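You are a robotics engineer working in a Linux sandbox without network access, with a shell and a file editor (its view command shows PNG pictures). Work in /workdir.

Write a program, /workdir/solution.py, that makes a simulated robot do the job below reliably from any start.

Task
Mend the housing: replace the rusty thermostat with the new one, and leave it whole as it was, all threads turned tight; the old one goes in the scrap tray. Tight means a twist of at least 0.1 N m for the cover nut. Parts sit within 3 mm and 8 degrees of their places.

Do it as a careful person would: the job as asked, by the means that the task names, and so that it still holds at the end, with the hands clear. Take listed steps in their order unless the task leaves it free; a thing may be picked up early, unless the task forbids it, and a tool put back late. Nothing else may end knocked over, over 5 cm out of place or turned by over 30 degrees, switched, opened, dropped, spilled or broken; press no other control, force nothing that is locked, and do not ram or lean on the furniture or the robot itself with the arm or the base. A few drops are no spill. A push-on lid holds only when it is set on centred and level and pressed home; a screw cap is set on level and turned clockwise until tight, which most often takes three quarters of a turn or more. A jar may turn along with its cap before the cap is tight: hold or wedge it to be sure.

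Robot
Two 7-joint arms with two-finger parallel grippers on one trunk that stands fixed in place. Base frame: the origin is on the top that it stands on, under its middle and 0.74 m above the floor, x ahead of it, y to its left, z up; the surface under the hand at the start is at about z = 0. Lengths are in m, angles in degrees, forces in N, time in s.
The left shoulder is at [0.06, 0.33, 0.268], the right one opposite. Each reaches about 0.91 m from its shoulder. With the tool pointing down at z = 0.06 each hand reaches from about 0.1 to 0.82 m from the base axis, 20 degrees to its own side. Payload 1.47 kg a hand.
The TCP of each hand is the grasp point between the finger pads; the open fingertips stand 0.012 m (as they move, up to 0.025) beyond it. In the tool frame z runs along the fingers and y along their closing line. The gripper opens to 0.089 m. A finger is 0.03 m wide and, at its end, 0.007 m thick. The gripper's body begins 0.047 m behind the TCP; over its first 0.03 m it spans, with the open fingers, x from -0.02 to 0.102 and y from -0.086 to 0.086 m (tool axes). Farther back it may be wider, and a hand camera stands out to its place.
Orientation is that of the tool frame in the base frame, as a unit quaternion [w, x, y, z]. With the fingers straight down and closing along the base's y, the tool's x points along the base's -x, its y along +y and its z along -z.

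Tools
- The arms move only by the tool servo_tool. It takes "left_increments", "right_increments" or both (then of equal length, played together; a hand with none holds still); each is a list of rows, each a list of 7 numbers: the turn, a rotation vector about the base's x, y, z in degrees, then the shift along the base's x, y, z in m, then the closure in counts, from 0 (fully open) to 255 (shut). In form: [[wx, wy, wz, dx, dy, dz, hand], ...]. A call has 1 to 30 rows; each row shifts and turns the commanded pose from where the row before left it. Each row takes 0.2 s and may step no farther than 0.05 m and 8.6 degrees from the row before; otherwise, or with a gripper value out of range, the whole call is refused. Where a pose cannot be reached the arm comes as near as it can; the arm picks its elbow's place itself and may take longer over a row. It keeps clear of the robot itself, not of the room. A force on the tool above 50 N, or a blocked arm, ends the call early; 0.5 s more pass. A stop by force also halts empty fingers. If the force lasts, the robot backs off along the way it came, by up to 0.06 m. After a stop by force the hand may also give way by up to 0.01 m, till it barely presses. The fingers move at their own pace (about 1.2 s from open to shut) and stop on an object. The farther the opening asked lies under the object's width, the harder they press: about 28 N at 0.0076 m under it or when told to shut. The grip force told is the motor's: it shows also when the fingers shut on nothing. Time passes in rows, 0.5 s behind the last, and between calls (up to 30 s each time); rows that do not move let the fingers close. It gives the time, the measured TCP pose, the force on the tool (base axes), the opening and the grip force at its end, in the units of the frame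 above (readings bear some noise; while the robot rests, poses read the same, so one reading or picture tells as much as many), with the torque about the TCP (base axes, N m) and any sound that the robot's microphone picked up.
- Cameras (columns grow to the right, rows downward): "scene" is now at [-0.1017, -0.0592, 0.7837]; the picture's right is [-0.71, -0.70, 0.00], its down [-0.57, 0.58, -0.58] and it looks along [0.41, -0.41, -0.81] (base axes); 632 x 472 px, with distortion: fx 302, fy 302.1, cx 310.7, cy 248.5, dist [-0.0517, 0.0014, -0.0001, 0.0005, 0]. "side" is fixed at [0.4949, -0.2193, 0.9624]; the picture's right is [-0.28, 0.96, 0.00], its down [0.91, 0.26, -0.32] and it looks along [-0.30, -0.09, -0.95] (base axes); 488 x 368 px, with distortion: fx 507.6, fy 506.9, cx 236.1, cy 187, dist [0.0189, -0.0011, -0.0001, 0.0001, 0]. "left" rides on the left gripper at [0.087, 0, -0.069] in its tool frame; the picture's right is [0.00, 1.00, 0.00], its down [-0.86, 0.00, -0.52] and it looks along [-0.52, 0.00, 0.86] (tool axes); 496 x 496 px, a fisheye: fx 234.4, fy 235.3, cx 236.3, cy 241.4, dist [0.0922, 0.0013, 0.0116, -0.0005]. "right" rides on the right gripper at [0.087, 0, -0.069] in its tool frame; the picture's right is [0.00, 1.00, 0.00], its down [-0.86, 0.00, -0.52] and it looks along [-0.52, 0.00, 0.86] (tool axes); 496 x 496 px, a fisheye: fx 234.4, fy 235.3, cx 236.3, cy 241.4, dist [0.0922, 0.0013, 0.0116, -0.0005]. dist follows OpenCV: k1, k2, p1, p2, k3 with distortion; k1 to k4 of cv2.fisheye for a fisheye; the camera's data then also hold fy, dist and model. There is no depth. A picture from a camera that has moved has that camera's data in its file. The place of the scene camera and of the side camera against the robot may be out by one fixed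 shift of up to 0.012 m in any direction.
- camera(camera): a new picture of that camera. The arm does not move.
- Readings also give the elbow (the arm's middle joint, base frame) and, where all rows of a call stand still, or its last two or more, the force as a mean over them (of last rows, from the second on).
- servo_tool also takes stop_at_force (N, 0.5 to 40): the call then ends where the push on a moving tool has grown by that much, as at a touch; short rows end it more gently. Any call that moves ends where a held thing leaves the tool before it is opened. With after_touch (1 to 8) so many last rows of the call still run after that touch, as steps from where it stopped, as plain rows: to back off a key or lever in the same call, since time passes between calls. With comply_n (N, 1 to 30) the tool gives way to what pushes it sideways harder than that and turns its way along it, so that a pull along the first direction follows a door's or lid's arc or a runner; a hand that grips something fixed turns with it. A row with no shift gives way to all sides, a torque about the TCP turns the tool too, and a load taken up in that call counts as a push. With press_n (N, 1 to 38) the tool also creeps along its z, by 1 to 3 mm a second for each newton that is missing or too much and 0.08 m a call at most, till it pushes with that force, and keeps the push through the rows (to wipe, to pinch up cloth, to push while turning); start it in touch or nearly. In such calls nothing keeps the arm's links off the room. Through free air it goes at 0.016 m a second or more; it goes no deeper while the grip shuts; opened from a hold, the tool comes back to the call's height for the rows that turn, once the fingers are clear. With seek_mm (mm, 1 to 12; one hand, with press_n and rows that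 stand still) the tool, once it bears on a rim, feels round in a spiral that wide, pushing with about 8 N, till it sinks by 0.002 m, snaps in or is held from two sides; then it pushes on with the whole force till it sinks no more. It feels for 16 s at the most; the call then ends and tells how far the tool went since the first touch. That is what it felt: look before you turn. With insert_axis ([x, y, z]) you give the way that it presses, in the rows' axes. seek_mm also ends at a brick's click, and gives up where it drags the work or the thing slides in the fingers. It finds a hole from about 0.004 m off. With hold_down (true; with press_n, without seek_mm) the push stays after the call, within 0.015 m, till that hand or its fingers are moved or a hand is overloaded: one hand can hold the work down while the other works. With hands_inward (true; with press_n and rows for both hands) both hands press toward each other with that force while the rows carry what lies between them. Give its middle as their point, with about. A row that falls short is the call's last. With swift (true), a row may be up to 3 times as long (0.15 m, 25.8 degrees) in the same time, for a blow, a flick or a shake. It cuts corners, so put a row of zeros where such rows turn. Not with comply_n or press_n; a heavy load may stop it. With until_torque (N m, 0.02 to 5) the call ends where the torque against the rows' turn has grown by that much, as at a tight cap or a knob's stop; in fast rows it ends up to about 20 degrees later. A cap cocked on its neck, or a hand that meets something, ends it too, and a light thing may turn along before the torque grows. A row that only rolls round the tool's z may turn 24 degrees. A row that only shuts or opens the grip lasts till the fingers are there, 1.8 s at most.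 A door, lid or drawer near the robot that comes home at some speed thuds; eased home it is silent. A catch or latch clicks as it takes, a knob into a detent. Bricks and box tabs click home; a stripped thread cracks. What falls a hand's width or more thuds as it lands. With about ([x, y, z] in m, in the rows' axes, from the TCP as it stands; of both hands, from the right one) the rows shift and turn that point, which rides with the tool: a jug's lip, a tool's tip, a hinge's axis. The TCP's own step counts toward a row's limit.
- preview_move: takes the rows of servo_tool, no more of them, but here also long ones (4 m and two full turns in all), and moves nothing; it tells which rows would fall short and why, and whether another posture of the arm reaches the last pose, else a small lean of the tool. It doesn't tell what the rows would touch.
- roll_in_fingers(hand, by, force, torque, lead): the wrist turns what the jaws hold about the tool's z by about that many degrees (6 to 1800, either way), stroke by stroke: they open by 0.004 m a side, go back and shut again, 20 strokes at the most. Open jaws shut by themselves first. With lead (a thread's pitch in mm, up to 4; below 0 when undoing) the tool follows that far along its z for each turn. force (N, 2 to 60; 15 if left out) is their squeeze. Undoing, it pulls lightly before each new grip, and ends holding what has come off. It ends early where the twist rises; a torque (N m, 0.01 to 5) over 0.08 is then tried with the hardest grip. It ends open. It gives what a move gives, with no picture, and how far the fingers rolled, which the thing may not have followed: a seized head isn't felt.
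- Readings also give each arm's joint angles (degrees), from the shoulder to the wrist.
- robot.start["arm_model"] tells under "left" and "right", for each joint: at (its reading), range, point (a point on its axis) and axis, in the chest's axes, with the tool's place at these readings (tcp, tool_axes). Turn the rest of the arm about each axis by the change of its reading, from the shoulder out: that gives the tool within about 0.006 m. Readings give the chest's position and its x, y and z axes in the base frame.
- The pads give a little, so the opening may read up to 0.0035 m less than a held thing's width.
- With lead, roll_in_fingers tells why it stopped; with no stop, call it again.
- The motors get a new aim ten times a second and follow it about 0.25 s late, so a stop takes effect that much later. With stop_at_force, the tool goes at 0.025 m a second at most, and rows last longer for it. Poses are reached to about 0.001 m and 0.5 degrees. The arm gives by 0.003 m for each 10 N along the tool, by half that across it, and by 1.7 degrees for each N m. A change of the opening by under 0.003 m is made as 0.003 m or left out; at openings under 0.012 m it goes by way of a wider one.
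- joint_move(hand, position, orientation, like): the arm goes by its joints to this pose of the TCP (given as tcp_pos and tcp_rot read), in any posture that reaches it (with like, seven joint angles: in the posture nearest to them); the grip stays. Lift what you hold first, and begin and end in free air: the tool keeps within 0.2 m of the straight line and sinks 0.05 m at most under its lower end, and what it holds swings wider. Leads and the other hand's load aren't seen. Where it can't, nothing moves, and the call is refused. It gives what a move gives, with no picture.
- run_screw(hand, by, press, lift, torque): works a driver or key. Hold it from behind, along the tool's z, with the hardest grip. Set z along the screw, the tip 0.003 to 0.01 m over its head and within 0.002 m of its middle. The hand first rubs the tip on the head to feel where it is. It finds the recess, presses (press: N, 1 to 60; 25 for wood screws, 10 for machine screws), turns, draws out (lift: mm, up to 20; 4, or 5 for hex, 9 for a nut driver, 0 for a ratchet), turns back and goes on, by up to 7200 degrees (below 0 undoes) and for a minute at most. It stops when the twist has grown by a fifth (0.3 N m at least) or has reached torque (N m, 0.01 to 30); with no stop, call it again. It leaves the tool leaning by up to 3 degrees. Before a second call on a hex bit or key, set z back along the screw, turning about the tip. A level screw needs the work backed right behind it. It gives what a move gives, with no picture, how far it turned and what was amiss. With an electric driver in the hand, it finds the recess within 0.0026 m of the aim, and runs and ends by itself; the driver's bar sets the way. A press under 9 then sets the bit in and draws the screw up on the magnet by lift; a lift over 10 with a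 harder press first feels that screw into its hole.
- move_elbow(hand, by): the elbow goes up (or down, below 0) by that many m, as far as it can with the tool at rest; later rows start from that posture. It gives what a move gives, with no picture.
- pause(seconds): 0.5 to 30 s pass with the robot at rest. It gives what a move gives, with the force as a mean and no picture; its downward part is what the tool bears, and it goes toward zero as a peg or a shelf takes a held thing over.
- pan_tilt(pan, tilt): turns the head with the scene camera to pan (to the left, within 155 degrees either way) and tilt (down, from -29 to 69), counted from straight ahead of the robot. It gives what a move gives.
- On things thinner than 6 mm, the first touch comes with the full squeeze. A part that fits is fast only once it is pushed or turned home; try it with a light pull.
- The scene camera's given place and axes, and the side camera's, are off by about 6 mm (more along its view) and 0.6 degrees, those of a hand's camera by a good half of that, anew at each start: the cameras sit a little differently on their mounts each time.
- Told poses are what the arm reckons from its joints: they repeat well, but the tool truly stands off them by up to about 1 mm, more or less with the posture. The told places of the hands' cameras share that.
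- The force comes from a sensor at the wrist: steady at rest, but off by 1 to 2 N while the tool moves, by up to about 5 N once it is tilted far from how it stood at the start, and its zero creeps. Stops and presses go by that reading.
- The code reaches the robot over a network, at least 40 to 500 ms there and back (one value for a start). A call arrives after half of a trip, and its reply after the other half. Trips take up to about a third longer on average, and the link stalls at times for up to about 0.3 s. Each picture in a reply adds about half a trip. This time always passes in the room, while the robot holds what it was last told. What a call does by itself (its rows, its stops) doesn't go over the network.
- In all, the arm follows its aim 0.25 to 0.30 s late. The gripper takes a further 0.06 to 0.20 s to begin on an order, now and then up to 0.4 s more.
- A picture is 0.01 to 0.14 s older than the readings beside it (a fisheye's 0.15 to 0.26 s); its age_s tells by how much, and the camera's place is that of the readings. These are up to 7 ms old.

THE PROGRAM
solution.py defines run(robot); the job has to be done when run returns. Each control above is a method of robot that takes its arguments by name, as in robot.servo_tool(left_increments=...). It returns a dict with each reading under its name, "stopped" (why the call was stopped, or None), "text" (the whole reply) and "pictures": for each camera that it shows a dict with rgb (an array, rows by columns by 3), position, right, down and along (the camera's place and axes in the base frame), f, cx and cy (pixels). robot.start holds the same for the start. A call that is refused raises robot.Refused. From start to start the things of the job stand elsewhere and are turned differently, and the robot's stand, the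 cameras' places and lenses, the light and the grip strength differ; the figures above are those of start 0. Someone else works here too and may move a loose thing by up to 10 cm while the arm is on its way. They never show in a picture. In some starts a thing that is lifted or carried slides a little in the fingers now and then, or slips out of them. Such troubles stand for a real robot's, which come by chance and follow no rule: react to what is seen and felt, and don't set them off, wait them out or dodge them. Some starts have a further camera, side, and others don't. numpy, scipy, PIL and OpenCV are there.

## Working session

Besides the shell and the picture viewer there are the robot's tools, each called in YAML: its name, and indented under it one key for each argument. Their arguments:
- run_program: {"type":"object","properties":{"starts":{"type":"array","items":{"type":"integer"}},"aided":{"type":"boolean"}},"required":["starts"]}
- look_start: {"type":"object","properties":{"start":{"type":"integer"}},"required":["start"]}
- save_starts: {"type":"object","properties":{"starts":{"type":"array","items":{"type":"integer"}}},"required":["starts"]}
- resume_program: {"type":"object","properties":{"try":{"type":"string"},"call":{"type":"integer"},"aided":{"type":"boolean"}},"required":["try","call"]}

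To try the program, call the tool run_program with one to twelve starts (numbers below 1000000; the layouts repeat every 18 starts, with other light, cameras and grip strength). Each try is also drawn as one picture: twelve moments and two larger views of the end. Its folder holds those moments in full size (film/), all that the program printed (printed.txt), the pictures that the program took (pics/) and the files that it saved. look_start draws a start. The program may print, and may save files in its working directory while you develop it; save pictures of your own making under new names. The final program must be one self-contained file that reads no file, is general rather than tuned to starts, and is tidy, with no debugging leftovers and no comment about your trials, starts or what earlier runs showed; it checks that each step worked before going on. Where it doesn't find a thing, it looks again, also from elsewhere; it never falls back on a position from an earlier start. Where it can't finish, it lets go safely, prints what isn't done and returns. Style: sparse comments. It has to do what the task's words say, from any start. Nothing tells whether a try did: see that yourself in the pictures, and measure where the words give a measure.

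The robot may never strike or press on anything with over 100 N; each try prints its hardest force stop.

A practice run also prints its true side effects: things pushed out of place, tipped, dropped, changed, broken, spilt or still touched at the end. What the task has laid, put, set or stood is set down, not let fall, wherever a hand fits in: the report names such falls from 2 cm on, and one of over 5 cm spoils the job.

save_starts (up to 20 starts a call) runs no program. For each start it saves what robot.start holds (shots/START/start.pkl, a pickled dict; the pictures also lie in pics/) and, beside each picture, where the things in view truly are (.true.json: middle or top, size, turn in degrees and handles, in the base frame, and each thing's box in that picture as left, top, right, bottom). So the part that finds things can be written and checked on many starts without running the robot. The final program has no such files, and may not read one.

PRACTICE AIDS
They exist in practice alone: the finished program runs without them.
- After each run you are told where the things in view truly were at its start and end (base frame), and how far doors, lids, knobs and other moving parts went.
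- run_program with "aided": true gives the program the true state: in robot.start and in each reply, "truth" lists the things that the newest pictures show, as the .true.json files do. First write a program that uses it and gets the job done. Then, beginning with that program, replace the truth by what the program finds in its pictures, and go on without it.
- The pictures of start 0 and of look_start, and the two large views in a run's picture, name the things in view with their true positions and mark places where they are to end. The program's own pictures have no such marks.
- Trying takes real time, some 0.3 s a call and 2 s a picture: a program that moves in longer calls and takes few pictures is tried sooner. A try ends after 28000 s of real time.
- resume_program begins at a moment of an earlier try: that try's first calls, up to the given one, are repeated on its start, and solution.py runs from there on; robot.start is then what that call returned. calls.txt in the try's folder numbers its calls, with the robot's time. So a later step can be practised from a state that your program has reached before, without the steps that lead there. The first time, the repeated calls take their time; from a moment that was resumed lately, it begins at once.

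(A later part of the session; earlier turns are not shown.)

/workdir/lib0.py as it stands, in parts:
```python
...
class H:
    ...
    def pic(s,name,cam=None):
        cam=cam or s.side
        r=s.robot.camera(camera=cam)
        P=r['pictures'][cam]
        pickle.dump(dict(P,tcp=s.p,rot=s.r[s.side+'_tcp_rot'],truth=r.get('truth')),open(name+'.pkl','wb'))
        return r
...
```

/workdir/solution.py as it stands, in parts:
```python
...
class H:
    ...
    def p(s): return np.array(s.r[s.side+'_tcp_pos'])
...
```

View /workdir/tmp/a.png

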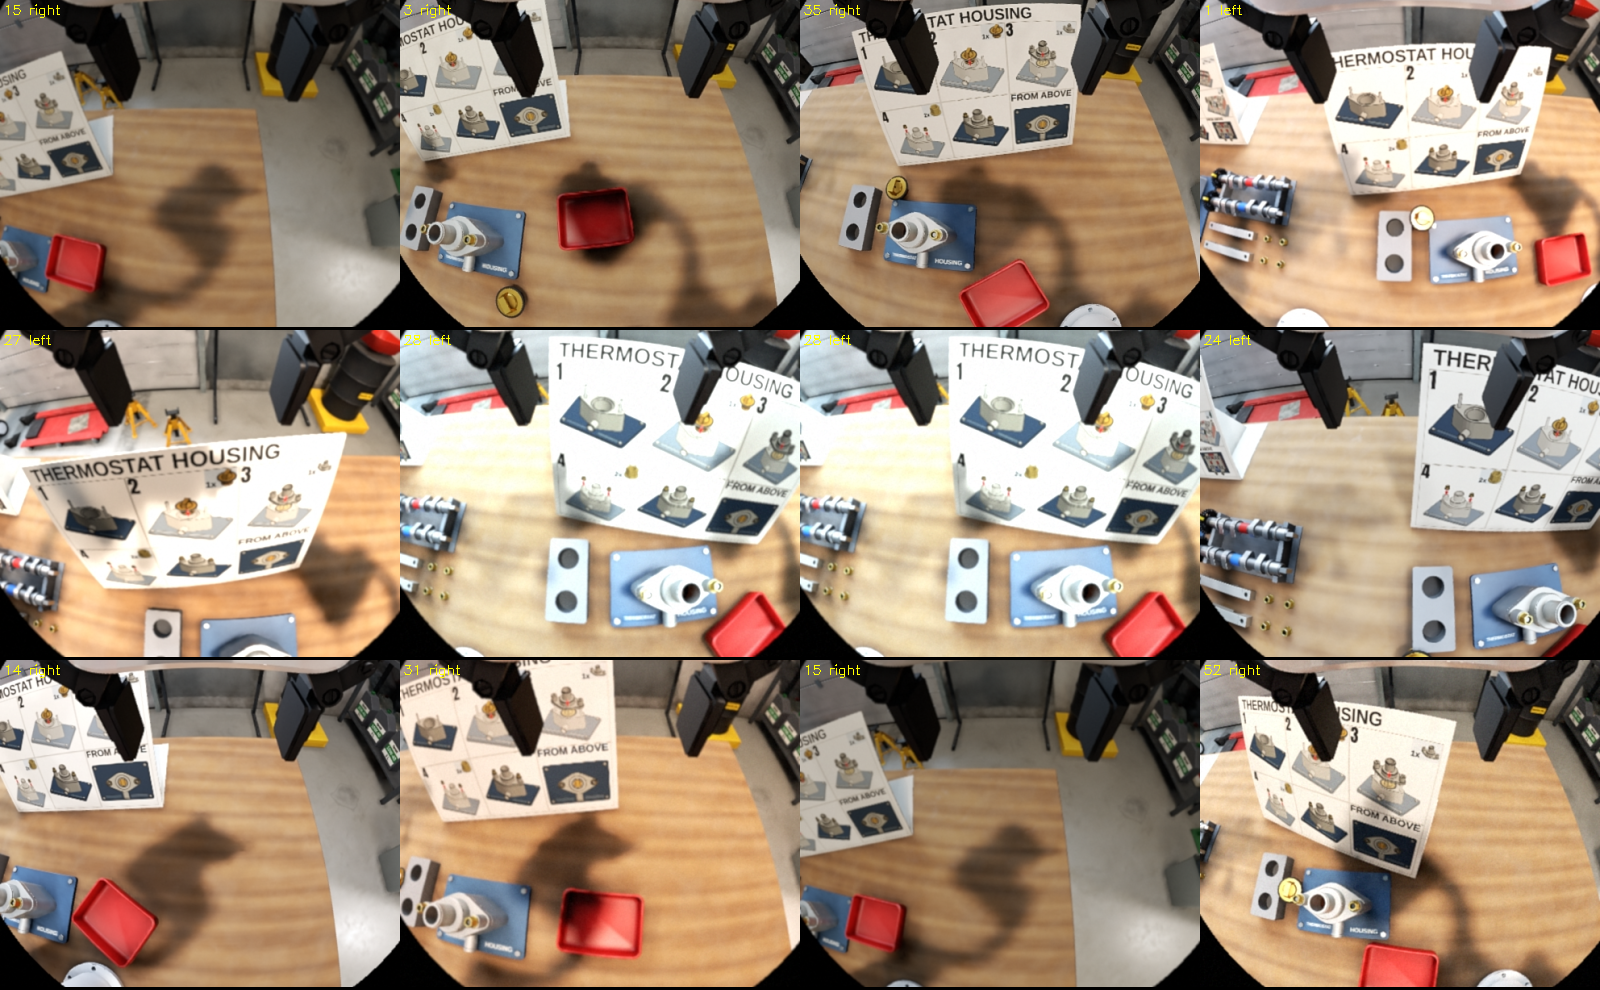

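```bash
cd /workdir; mkdir -p parts
cat > parts/00_head.py <<'E'
"""Replace the thermostat in the housing: nuts off, cover off, swap, cover on, nuts tight."""
import itertools
import math

import cv2
import numpy as np
from scipy.spatial.transform import Rotation

UP = np.array([0.0, 0.0, 1.0])


class Trouble(Exception):
    """A step did not work out."""


def wrap(angle, period=360.0):
    return (angle + period / 2) % period - period / 2


def unit(v):
    return v / np.maximum(np.linalg.norm(v, axis=-1, keepdims=True), 1e-12)


def turn(vector):
    return Rotation.from_rotvec(vector, degrees=True).as_matrix()


def turn_vector(matrix):
    return Rotation.from_matrix(matrix).as_rotvec(degrees=True)


def bearing(v):
    return math.degrees(math.atan2(v[1], v[0]))


def lean_of(axis):
    """Rotation vector that tips the vertical onto the axis."""
    across = np.cross(UP, axis)
    size = np.linalg.norm(across)
    if size < 1e-9:
        return np.array([0.0 if axis[2] > 0 else 180.0, 0.0, 0.0])
    return across / size * math.degrees(math.atan2(size, axis[2]))


class Pose:
    def __init__(self, p=(0, 0, 0), R=None):
        self.p = np.array(p, float)
        self.R = np.eye(3) if R is None else np.array(R, float)

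    def __matmul__(self, other):
        return Pose(self.p + self.R @ other.p, self.R @ other.R)

    def __call__(self, points):
        return np.asarray(points) @ self.R.T + self.p

    def inverse(self):
        return Pose(-self.R.T @ self.p, self.R.T)

    def shifted(self, by):
        return Pose(self.p + by, self.R)

    def at_height(self, z):
        return Pose([self.p[0], self.p[1], z], self.R)

    @property
    def tilt(self):
        return float(np.linalg.norm(lean_of(self.R[:, 2])))

    @property
    def yaw(self):
        return bearing((turn(-lean_of(self.R[:, 2])) @ self.R)[:, 0])


def flat(x, y, z=0.0, yaw=0.0):
    return Pose([x, y, z], turn([0, 0, yaw]))
E
cat > parts/30_arm.py <<'E'
# Hand poses are kept upright: z runs up the wrist, y is the closing line, the camera sits at -x.
TOOL_IN_HAND = np.diag([-1.0, 1.0, -1.0])
FULL_OPENING = 0.0888
SHUT = 0.0
CRUISE = 0.34


def hand_pose(reading, side):
    w, x, y, z = reading[side + "_tcp_rot"]
    return Pose(reading[side + "_tcp_pos"], Rotation.from_quat([x, y, z, w]).as_matrix() @ TOOL_IN_HAND)


def row(start, end, opening):
    counts = round(255 * (1 - min(opening, FULL_OPENING) / FULL_OPENING))
    return [*map(float, turn_vector(end.R @ start.R.T)), *map(float, end.p - start.p), counts]


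class Arm:
    def __init__(self, robot, side):
        self.robot, self.side = robot, side
        self.reading = robot.start
        self.shoulder = np.array([0.06, 0.33 if side == "left" else -0.33, 0.0])
        self.aim = self.pose
        self.opening = self.width

    @property
    def pose(self):
        return hand_pose(self.reading, self.side)

    @property
    def width(self):
        return self.reading[self.side + "_grip_width"]

    @property
    def force(self):
        return np.array(self.reading.get(self.side + "_mean force", self.reading[self.side + "_ft_force"]))

    @property
    def twist(self):
        return self.reading[self.side + "_wrist_torque"][2]

    def reach(self, pose):
        return math.hypot(*(pose.p - self.shoulder)[:2])

    def heading(self, pose):
        """Wrist roll: 0 with the camera facing away from the shoulder, at its stop near 180."""
        return wrap(pose.yaw + 180 - bearing(pose.p - self.shoulder))

    def between(self, start, end, step, angle):
        """Poses from start to end, swung about the shoulder so that the wrist never meets its stop."""
        def polar(pose):
            return np.array([self.reach(pose), bearing(pose.p - self.shoulder), pose.p[2],
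                             self.heading(pose), *lean_of(pose.R[:, 2])])

        def cartesian(q):
            spot = self.shoulder + turn([0, 0, q[1]]) @ [q[0], 0, q[2]]
            return Pose(spot, turn(q[4:]) @ turn([0, 0, q[1] + q[3] - 180]))

        a, b = polar(start), polar(end)
        d = b - a
        length = math.hypot(d[0], math.radians(d[1]) * max(a[0], b[0]), d[2])
        swing = abs(d[1] + d[3]) + np.linalg.norm(d[4:])
        count = max(1, math.ceil(length / step), math.ceil(swing / angle))
        return [cartesian(a + d * (i + 1) / count) for i in range(count)]

    def route(self, stops, step, angle):
        return [pose for a, b in zip([self.aim] + stops, stops) for pose in self.between(a, b, step, angle)]

    def can_follow(self, stops):
        for coarse in (1, 2, 4):
            poses = self.route(stops, 0.12 * coarse, 45 * min(coarse, 3))
            if len(poses) <= 30:
                break
        rows = [row(a, b, self.opening) for a, b in zip([self.aim] + poses, poses)]
        try:
            reply = self.robot.preview_move(**{self.side + "_increments": rows})
        except self.robot.Refused:
            return False
        return self.side + " hand would fall short" not in reply

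    def play(self, poses, **options):
        """One row per pose. Gives the reason for a stop, or None."""
        for first in range(0, len(poses), 30):
            start, batch = self.aim, poses[first:first + 30]
            rows = [row(a, b, self.opening) for a, b in zip([start] + batch, batch)]
            self.reading = self.robot.servo_tool(**{self.side + "_increments": rows}, **options)
            self.aim = batch[-1]
            stopped = self.reading["stopped"]
            if stopped:
                self.aim = self.pose
                if "on the row's line" in stopped:
                    line = [start] + batch
                    i = min(range(len(batch)), key=lambda k: np.linalg.norm(line[k].p + line[k + 1].p - 2 * self.aim.p))
                    way = unit(line[i + 1].p - line[i].p)
                    self.aim = Pose(line[i].p + way * (way @ (self.aim.p - line[i].p)), self.aim.R)
                return stopped
        return None

    def move(self, *stops, opening=None, step=0.045):
        """Through free air."""
        if opening is not None:
            self.opening = opening
        stopped = self.play(self.route(list(stops), step, 8.2))
        if stopped:
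            raise Trouble(stopped)
        off, twisted = self.pose.p - self.aim.p, turn_vector(self.pose.R @ self.aim.R.T)
        if np.linalg.norm(off) > 0.006 or np.linalg.norm(twisted) > 4:
            self.aim = self.pose
            raise Trouble(f"the {self.side} hand fell short")
        self.aim = Pose(self.aim.p + 0.35 * off, turn(0.35 * twisted) @ self.aim.R)

    def settle(self, pose):
        """Arrive as exactly as the joints allow; they ignore tiny steps, so each try takes a run-up."""
        self.move(pose)
        for _ in range(3):
            if np.linalg.norm((self.pose.p - pose.p)[:2]) < 0.00045:
                break
            self.move(pose.shifted(0.005 * UP), pose)

    def feel(self, by, force, step=0.002, **options):
        """A straight, guarded move. Gives the reason for a stop, or None."""
        count = max(1, math.ceil(np.linalg.norm(by) / step))
        poses = [self.aim.shifted(np.asarray(by) * (i + 1) / count) for i in range(count)]
        return self.play(poses, stop_at_force=force, **options)

    def fingers(self, opening):
        self.opening = opening
        self.play([self.aim])
        return self.width
E
cat > dev.py <<'E'


import pickle as _pk, time as _tm, builtins as _bi, traceback as _tb
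_LOG = open('log.txt', 'w')
def _log(*a):
    _LOG.write(' '.join(str(x) for x in a) + '\n'); _LOG.flush()
def print(*a):
    _log('##', *a); _bi.print(*a)
_NAMES = {'cover nut': 'nut', 'outlet cover': 'cover', 'rusty thermostat': 'old', 'new thermostat': 'new', 'scrap tray': 'tray'}
class _Spy:
    def __init__(s, robot):
        s._r = robot; s.start = robot.start; s.Refused = robot.Refused; s.n = 0; s.last = robot.start; s.seen = set(); s.t0 = _tm.time()
    def __getattr__(s, name):
        def call(**k):
            r = getattr(s._r, name)(**k); s.n += 1
            side = k.get('hand') or k.get('camera') or ('left' if 'left_increments' in k else 'right')
            opt = {a: b for a, b in k.items() if 'increments' not in a and a not in ('hand', 'camera')}
            rows = k.get(side + '_increments')
            if name == 'camera':
                state = {a: b for a, b in s.last.items() if a not in ('pictures', 'text', 'truth', 'arm_model')}
                P = dict(r['pictures'][side]); P['png'] = cv2.imencode('.png', P.pop('rgb'))[1]
                _pk.dump(dict(pic=P, state=state, side=side, truth=r.get('truth')), open('p%03d.pkl' % s.n, 'wb'))
                _log(s.n, 'camera', side)
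            elif name == 'preview_move':
                _log(s.n, 'preview', side, r['text'][:170].replace('\n', ' '))
            else:
                s.last = r
                if side not in ('left', 'right'): side = 'right'
                P = hand_pose(r, side)
                extra = [l for l in r['text'].split('\n') if not l.startswith(('time', 'left_', 'right_', 'chest', 'head', 'left joints', 'right joints'))]
                _log(s.n, name[:5], side[0], 'n%d g%d' % (len(rows), rows[-1][6]) if rows else '', opt or '', 't', r['time'], r[side + '_tcp_pos'], 'yaw %.1f tilt %.1f' % (P.yaw, P.tilt),
                     'F', r[side + '_ft_force'], 'Tz', r[side + '_wrist_torque'][2], 'w', r[side + '_grip_width'], r[side + '_finger_force'],
                     'j', [round(x) for x in r[side + '_joint angles']], ' | '.join(extra))
            if r.get('truth'):
                s.truth = r['truth']
                now = {(_NAMES[t['name']], tuple(t['centre']), t['yaw'], t['tilt']) for t in r['truth'] if t['name'] in _NAMES}
                for t in sorted(now - s.seen): _log('      T', *t)
                names = {t[0] for t in now}
                s.seen = now | {t for t in s.seen if t[0] not in names}
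            return r
        return call
_run = run
def run(robot):
    spy = _Spy(robot)
    try:
        _run(spy)
    except Exception:
        _log(_tb.format_exc()); raise
    finally:
        _log('REAL', round(_tm.time() - spy.t0), 'CPU', round(_tm.process_time()))
E
cat > build.py <<'E'
import sys,glob
args=sys.argv[1:]
src='\n\n'.join(open(f).read().rstrip('\n')+'\n' for f in sorted(glob.glob('parts/*.py')))
open('core.py','w').write(src)
for a in args:
    if a.endswith('.py'): src+='\n\n'+open(a).read()
if 'dev' in args: src+=open('dev.py').read()
open('solution.py','w').write(src)
E
cat > exp_collect.py <<'E'
def run(robot):
    L,R=Arm(robot,'left'),Arm(robot,'right')
    known={}
    def look(a):
        r=robot.camera(camera=a.side)
        for t in r['truth']:
            if 'centre' in t: known[t['name']]=t
    for a in (L,R): a.move(a.aim.at_height(max(CRUISE,a.aim.p[2])))
    L.move(flat(0.30,0.14,CRUISE)); R.move(flat(0.30,-0.22,CRUISE)); look(L); look(R)
    R.move(flat(0.30,-0.46,CRUISE)); L.move(flat(0.30,-0.04,CRUISE)); look(L); look(R)
    rest={'left':flat(0.28,0.50,0.38,30),'right':flat(0.25,-0.62,0.38,-30)}
    def choose(p):
        a=min((L,R),key=lambda a:abs(a.reach(Pose(p))-0.42))
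        o=L if a is R else R
        o.move(o.aim.at_height(max(CRUISE,o.aim.p[2])),rest[o.side])
        a.reading=robot.move_elbow(hand=a.side,by=0.2)
        return a
    h=np.array(known['outlet cover']['centre']); a=choose(h)
    az=bearing(h-a.shoulder)
    a.move(flat(h[0],h[1],0.3,az+180-100))
    for hd in (-100,0,100):
        a.move(flat(h[0],h[1],0.16,az+180+hd)); look(a)
    a.move(a.aim.at_height(0.22))
    t=known['new thermostat']; c=np.array(t['centre']); a=choose(c)
    a.move(flat(0.26,h[1],0.25,0))
    for k in range(3):
        t=known['new thermostat']; c=np.array(t['centre'])
        yaws=sorted((wrap(t['yaw']+90),wrap(t['yaw']-90)),key=lambda y:abs(y) if c[0]>0.3 else np.dot(-turn([0,0,y])[:,0],unit(h-c)))
        yaws=[y for y in yaws if abs(a.heading(flat(*c,y)))<168 and a.can_follow([flat(c[0],c[1],0.2,y),flat(c[0],c[1],0.06,y)])]
        if not yaws: print('no yaw'); return
        y=yaws[0]
        a.move(flat(c[0],c[1],0.2,y)); look(a)
        a.move(flat(c[0],c[1],0.15,y),opening=0.035); look(a)
        if np.linalg.norm(known['new thermostat']['centre']-c)>0.003: continue
        y2=y-60*np.sign(a.heading(a.aim))
        a.move(flat(c[0],c[1],0.15,y2)); look(a)
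        a.move(flat(c[0],c[1],0.15,y))
        if a.feel([0,0,c[2]+0.065-0.15],4,0.005): print('hit'); return
        look(a)
        if np.linalg.norm(known['new thermostat']['centre']-c)<0.003: break
        a.move(flat(c[0],c[1],0.2,y))
    a.feel([0,0,-0.028],4,0.005); a.fingers(SHUT); look(a)
    try:
        a.move(a.aim.at_height(0.2)); look(a)
        a.move(flat(0.26,h[1]+0.03,0.2,0)); look(a)
        a.move(flat(c[0],c[1],0.2,y)); look(a)
        a.move(flat(c[0],c[1],0.1,y)); a.feel([0,0,-0.05],3,0.004)
    except Trouble as e: print('trouble',e)
    a.fingers(0.035); a.move(a.aim.at_height(0.22)); look(a)
E
python3 build.py exp_collect.py dev
```

```text
(no output)
```

run_program:
  starts: [0,14,9]
  aided: true

```text
start 0: the program ran to its end; ended at 106 s after 50 calls; force stops 0; side effects: none; picture: runs/013_start0/film.png
truly, at the start (base frame, m): new thermostat middle [0.278, -0.062, 0.024], turned 173.0 degrees; outlet cover middle [0.26, -0.32, 0.093], turned -90.0 degrees; cover nut middle [0.26, -0.272, 0.099], turned -90.0 degrees; cover nut middle [0.26, -0.368, 0.099], turned -90.0 degrees; rusty thermostat middle [0.26, -0.32, 0.057], turned -90.0 degrees; stat scrap top [0.188, -0.544, 0.004], turned -98.0 degrees; thermostat housing leaflet middle [0.512, -0.252, 0.133], turned -76.0 degrees; flange nut middle [0.257, 0.101, 0.007], turned -90.0 degrees; red banded camshaft middle [0.383, 0.22, 0.033], turned -90.0 degrees; flange nut middle [0.257, 0.147, 0.007], turned -90.0 degrees; flange nut middle [0.207, 0.101, 0.007], turned -90.0 degrees; blue banded camshaft middle [0.319, 0.22, 0.033], turned -90.0 degrees; flange nut middle [0.207, 0.147, 0.007], turned -90.0 degrees; scrap tray middle [0.188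, -0.544, 0.018], turned -98.0 degrees
truly, at the end (base frame, m): new thermostat middle [0.262, -0.219, 0.024], turned 98.0 degrees; outlet cover middle [0.26, -0.32, 0.093], turned -90.0 degrees; cover nut middle [0.26, -0.272, 0.099], turned -90.0 degrees; cover nut middle [0.26, -0.368, 0.099], turned -90.0 degrees; rusty thermostat middle [0.26, -0.32, 0.057], turned -90.0 degrees; stat scrap top [0.188, -0.544, 0.004], turned -98.0 degrees; thermostat housing leaflet middle [0.512, -0.252, 0.133], turned -76.0 degrees; scrap tray middle [0.188, -0.544, 0.018], turned -98.0 degrees; flange nut middle [0.257, 0.101, 0.007], turned -90.0 degrees; flange nut middle [0.207, 0.101, 0.007], turned -90.0 degrees
trouble the left hand fell short

start 14: the program crashed; ended at 50 s after 25 calls; force stops 0; side effects: none; picture: runs/013_start14/film.png
truly, at the start (base frame, m): new thermostat middle [0.076, -0.174, 0.024], turned -43.0 degrees; outlet cover middle [0.21, -0.17, 0.093], turned -90.0 degrees; cover nut middle [0.21, -0.122, 0.099], turned -90.0 degrees; cover nut middle [0.21, -0.218, 0.099], turned -90.0 degrees; rusty thermostat middle [0.21, -0.17, 0.057], turned -90.0 degrees; stat scrap top [0.207, -0.366, 0.004], turned -121.0 degrees; thermostat housing leaflet middle [0.521, -0.216, 0.133], turned -87.0 degrees; scrap tray middle [0.207, -0.366, 0.018], turned -121.0 degrees
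truly, at the end (base frame, m): new thermostat middle [0.076, -0.174, 0.024], turned -43.0 degrees; outlet cover middle [0.21, -0.17, 0.093], turned -90.0 degrees; cover nut middle [0.21, -0.122, 0.099], turned -90.0 degrees; cover nut middle [0.21, -0.218, 0.099], turned -90.0 degrees; stat scrap top [0.207, -0.366, 0.004], turned -121.0 degrees; scrap tray middle [0.207, -0.366, 0.018], turned -121.0 degrees; thermostat housing leaflet middle [0.521, -0.216, 0.133], turned -87.0 degrees
Traceback (most recent call last):
  File "solution.py", line 303, in run
    _run(spy)
    ~~~~^^^^^
  File "solution.py", line 233, in run
    a.move(flat(0.26,h[1],0.25,0))
    ~~~~~~^^^^^^^^^^^^^^^^^^^^^^^^
  File "solution.py", line 186, in move
    raise Trouble(f"the {self.side} hand fell short")
<run_path>.Trouble: the left hand fell short

start 9: the program ran to its end; ended at 89 s after 50 calls; force stops 0; side effects: none; picture: runs/013_start9/film.png
truly, at the start (base frame, m): new thermostat middle [0.14, 0.054, 0.025], turned 125.0 degrees; outlet cover middle [0.21, -0.07, 0.093], turned -90.0 degrees; cover nut middle [0.21, -0.022, 0.099], turned -90.0 degrees; cover nut middle [0.21, -0.118, 0.099], turned -90.0 degrees; rusty thermostat middle [0.21, -0.07, 0.057], turned -90.0 degrees; stat scrap top [0.071, -0.155, 0.004], turned -92.0 degrees; thermostat housing leaflet middle [0.44, 0.036, 0.133], turned -83.0 degrees
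truly, at the end (base frame, m): new thermostat middle [0.14, 0.054, 0.025], turned 125.0 degrees; outlet cover middle [0.21, -0.07, 0.093], turned -90.0 degrees; cover nut middle [0.21, -0.022, 0.099], turned -90.0 degrees; cover nut middle [0.21, -0.118, 0.099], turned -90.0 degrees; stat scrap top [0.071, -0.155, 0.004], turned -92.0 degrees; scrap tray middle [0.071, -0.155, 0.018], turned -92.0 degrees; thermostat housing leaflet middle [0.44, 0.036, 0.133], turned -83.0 degrees; blue banded camshaft middle [0.269, 0.47, 0.033], turned -90.0 degrees; red banded camshaft middle [0.333, 0.47, 0.033], turned -90.0 degrees; flange nut middle [0.157, 0.351, 0.007], turned -90.0 degrees; flange nut middle [0.207, 0.351, 0.007], turned -90.0 degrees; bearing bridge middle [0.207, 0.513, 0.009], turned 0.0 degrees; bearing bridge middle [0.157, 0.513, 0.009], turned 0.0 degrees; flange nut middle [0.207, 0.397, 0.007], turned -90.0 degrees; flange nut middle [0.157, 0.397, 0.007], turned -90.0 degrees
```

```bash
cd /workdir; grep -h "REAL\|preview\|move_" runs/01[123]*/log.txt | cut -c1-250; df -h . | tail -1; du -sh runs
```

```text
15 move_ r  {'by': 0.2} t 40.0 [0.3001, -0.4599, 0.3405] yaw -0.0 tilt 0.2 F [0.0, 0.1, 0.0] Tz 0.0 w 0.0888 0.1 j [-40, -40, 7, 133, 5, 88, 146] right hand out of reach, approached as far as the arm can: row 1
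26 move_ l  {'by': 0.2} t 62.6 [0.2809, 0.5, 0.3785] yaw 29.7 tilt 0.1 F [0.6, -0.6, 0.4] Tz 0.0 w 0.0888 0.0 j [-51, -38, 8, 125, 5, 93, 166] left hand out of reach, approached as far as the arm can: row 1
29 preview left every row is in reach
30 preview left every row is in reach
REAL 74 CPU 1
14 move_ l  {'by': 0.2} t 31.2 [0.3003, -0.0394, 0.3402] yaw 0.0 tilt 0.0 F [0.1, 0.1, 0.0] Tz 0.01 w 0.0887 0.1 j [45, -8, 11, 107, 1, 81, -124] left hand out of reach, approached as far as the arm can: row 1
24 move_ l  {'by': 0.2} t 45.8 [0.2101, -0.1706, 0.2206] yaw -153.3 tilt 0.1 F [0.4, 0.1, 0.0] Tz 0.0 w 0.0887 0.0 j [73, 10, 0, 105, 0, 64, 100] left hand out of reach, approached as far as the arm can: row 1
REAL 32 CPU 1
13 move_ l  {'by': 0.2} t 22.0 [0.2996, -0.0394, 0.3401] yaw -0.1 tilt 0.0 F [0.0, 0.0, -0.3] Tz 0.0 w 0.0889 0.1 j [36, -8, 19, 107, 3, 81, -125] left hand out of reach, approached as far as the arm can: row 1
23 move_ r  {'by': 0.2} t 41.2 [0.25, -0.6198, 0.3797] yaw -29.9 tilt 0.1 F [0.2, -0.3, 0.2] Tz -0.02 w 0.0889 0.1 j [-53, -25, -3, 116, -1, 89, 154] right hand out of reach, approached as far as the arm can: row 1
26 preview right every row is in reach
27 preview right every row is in reach
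REAL 73 CPU 1
/dev/vda        252G  1.8G   80G   3% /
146M	runs
```

```bash
cd /workdir; grep -v camera runs/013_start0/log.txt | sed -n '5,14p;38,60p' | cut -c1-260; grep -v camera runs/013_start14/log.txt | grep "^2[345]" | cut -c1-300
```

```text
      T nut (0.26, -0.272, 0.099) -90.0 0
      T old (0.26, -0.32, 0.057) -90.0 0
      T tray (0.188, -0.544, 0.018) -98.0 0
2 servo r n1 g0  t 1.6 [0.4208, -0.473, 0.389] yaw 0.1 tilt 0.0 F [0.1, 0.1, 0.1] Tz 0.0 w 0.0888 0.1 j [-73, -23, 39, 107, 14, 91, 145] 
3 servo l n5 g0  t 3.4 [0.2995, 0.1399, 0.3392] yaw 0.1 tilt 0.1 F [-0.1, -0.2, 0.0] Tz 0.0 w 0.0888 0.0 j [36, -34, 2, 129, 1, 85, -143] 
4 servo r n30 g0  t 10.0 [0.3593, -0.2775, 0.3563] yaw -114.7 tilt 0.3 F [0.2, 0.1, -0.2] Tz 0.0 w 0.0888 0.0 j [-7, -35, 12, 126, 6, 88, -63] 
5 servo r n14 g0  t 13.5 [0.3, -0.2201, 0.3411] yaw 0.1 tilt 0.2 F [0.3, -0.5, 0.1] Tz 0.01 w 0.0888 0.1 j [26, -42, -1, 134, -1, 88, -154] 
8 servo r n30 g0  t 20.4 [0.325, -0.3842, 0.3411] yaw 114.7 tilt 0.2 F [0.3, 0.0, 0.2] Tz 0.0 w 0.0888 0.1 j [-51, -46, 24, 132, 17, 92, 32] 
9 servo r n14 g0  t 23.9 [0.3, -0.4599, 0.3408] yaw -0.2 tilt 0.2 F [0.2, 0.0, 0.1] Tz 0.0 w 0.0888 0.1 j [-90, -55, 35, 130, 28, 98, 116] 
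10 servo l n5 g0  t 26.2 [0.3003, -0.0398, 0.3402] yaw 0.1 tilt 0.0 F [0.6, -0.4, 0.3] Tz 0.0 w 0.0888 0.1 j [41, -8, 14, 107, 2, 81, -125] 
      T new (0.278, -0.062, 0.024) 173.0 1
44 servo l n4 g255  t 96.2 [0.2775, -0.0616, 0.1993] yaw -97.1 tilt 0.2 F [0.8, -0.4, -0.8] Tz -0.01 w 0.012 28.1 j [36, -2, 25, 124, 1, 58, 143] 
      T new (0.278, -0.061, 0.163) 173.0 1
46 servo l n30 g255  t 103.0 [0.2657, -0.2689, 0.1995] yaw 24.1 tilt 0.2 F [0.1, 0.0, -0.7] Tz -0.01 w 0.012 27.6 j [40, 44, 49, 73, -32, 78, -68] 
      T new (0.265, -0.27, 0.163) -66.0 1
47 servo l n3 g255  t 103.8 [0.2647, -0.2695, 0.1992] yaw 22.8 tilt 0.2 F [0.5, -0.2, -0.6] Tz 0.0 w 0.012 27.8 j [40, 44, 49, 73, -32, 78, -69] left hand out of reach, approached as far as the arm can: row 1 (row 1: the arm would meet the other arm; short by 
      T new (0.264, -0.27, 0.163) -67.0 1
## trouble the left hand fell short
48 servo l n1 g154  t 105.2 [0.2647, -0.2695, 0.1992] yaw 22.8 tilt 0.2 F [0.7, -0.1, 0.1] Tz 0.0 w 0.0357 0.1 j [40, 44, 49, 73, -32, 78, -69] heard: thud
      T new (0.262, -0.219, 0.024) 98.0 154
49 servo l n1 g154  t 106.1 [0.2638, -0.2695, 0.2203] yaw 22.8 tilt 0.2 F [0.6, -0.2, 0.1] Tz 0.0 w 0.0357 0.1 j [41, 43, 49, 70, -32, 81, -70] 
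REAL 74 CPU 1
23 servo r n2 g0  t 44.8 [0.2496, -0.6199, 0.3806] yaw -30.1 tilt 0.3 F [0.1, 0.1, -0.1] Tz 0.0 w 0.0887 0.0 j [-83, -26, 19, 115, 8, 90, 145] 
24 move_ l  {'by': 0.2} t 45.8 [0.2101, -0.1706, 0.2206] yaw -153.3 tilt 0.1 F [0.4, 0.1, 0.0] Tz 0.0 w 0.0887 0.0 j [73, 10, 0, 105, 0, 64, 100] left hand out of reach, approached as far as the arm can: row 1
25 servo l n26 g0  t 50.4 [0.2467, -0.1706, 0.2413] yaw 52.6 tilt 0.3 F [0.3, 0.3, -0.3] Tz -0.01 w 0.0887 0.1 j [61, 12, 9, 100, -2, 68, -56] left hand out of reach, approached as far as the arm can: row 20 (row 20: the arm would meet the other arm; short by 0.001 m and 5.0 degrees)
```

```bash
cd /workdir
python3 - <<'E'
s=open('exp_collect.py').read()
a=s.index("    L.move(flat(0.30,0.14"); b=s.index("    rest={")
s=s[:a]+"""    L.move(flat(0.28,0.12,CRUISE,-90)); look(L)
    for y in sorted((90,-90),key=lambda y:abs(R.heading(flat(0.28,-0.3,0,y))-R.heading(R.aim))):
        R.move(flat(0.28,-0.32,CRUISE,y)); look(R)
    L.move(flat(0.28,-0.02,CRUISE)); look(L)
"""+s[b:]
s=s.replace("a=min((L,R),key=lambda a:abs(a.reach(Pose(p))-0.42))","a=min((L,R),key=lambda a:abs(a.reach(Pose(p))-0.42)) if known['outlet cover']['centre'][1]>-0.25 else R")
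s=s.replace("flat(0.25,-0.62,0.38,-30)","flat(0.33,-0.58,0.38,-120)")
s=s.replace("    a.move(flat(0.26,h[1],0.25,0))\n","    a.move(a.aim.at_height(0.3)); a.move(flat(0.26,0,0.3,a.aim.yaw+bearing([0.2,-a.shoulder[1]])-bearing(a.aim.p-a.shoulder)))\n")
s=s.replace("        a.move(flat(c[0],c[1],0.2,y)); look(a)\n        a.move(flat(c[0],c[1],0.15,y),op","        if k==0: a.move(flat(0.26,0,0.22,y))\n        a.move(flat(c[0],c[1],0.2,y)); look(a)\n        a.move(flat(c[0],c[1],0.15,y),op")
s=s.replace("a.move(flat(0.26,h[1]+0.03,0.2,0)); look(a)","a.move(flat(0.24,0.1 if c[1]<0 else -0.05,0.2,y)); look(a)")
s+="""    c=np.array(known['new thermostat']['centre'])
    for dy in (0,-80*np.sign(a.heading(a.aim))):
        P=flat(c[0],c[1],0.16,y+dy)
        if c[0]<0.33 and a.can_follow([P]): a.move(P,opening=0.088); look(a)
"""
s=s.replace("a.move(flat(c[0],c[1],0.1,y)); a.feel([0,0,-0.05],3,0.004)","a.move(flat(c[0],c[1],0.1,y)); a.feel([0,0,-0.05],3,0.004); a.move(flat(c[0],c[1],0.17,y))")
open('exp_collect.py','w').write(s)
E
python3 build.py exp_collect.py dev
```

```text
(no output)
```

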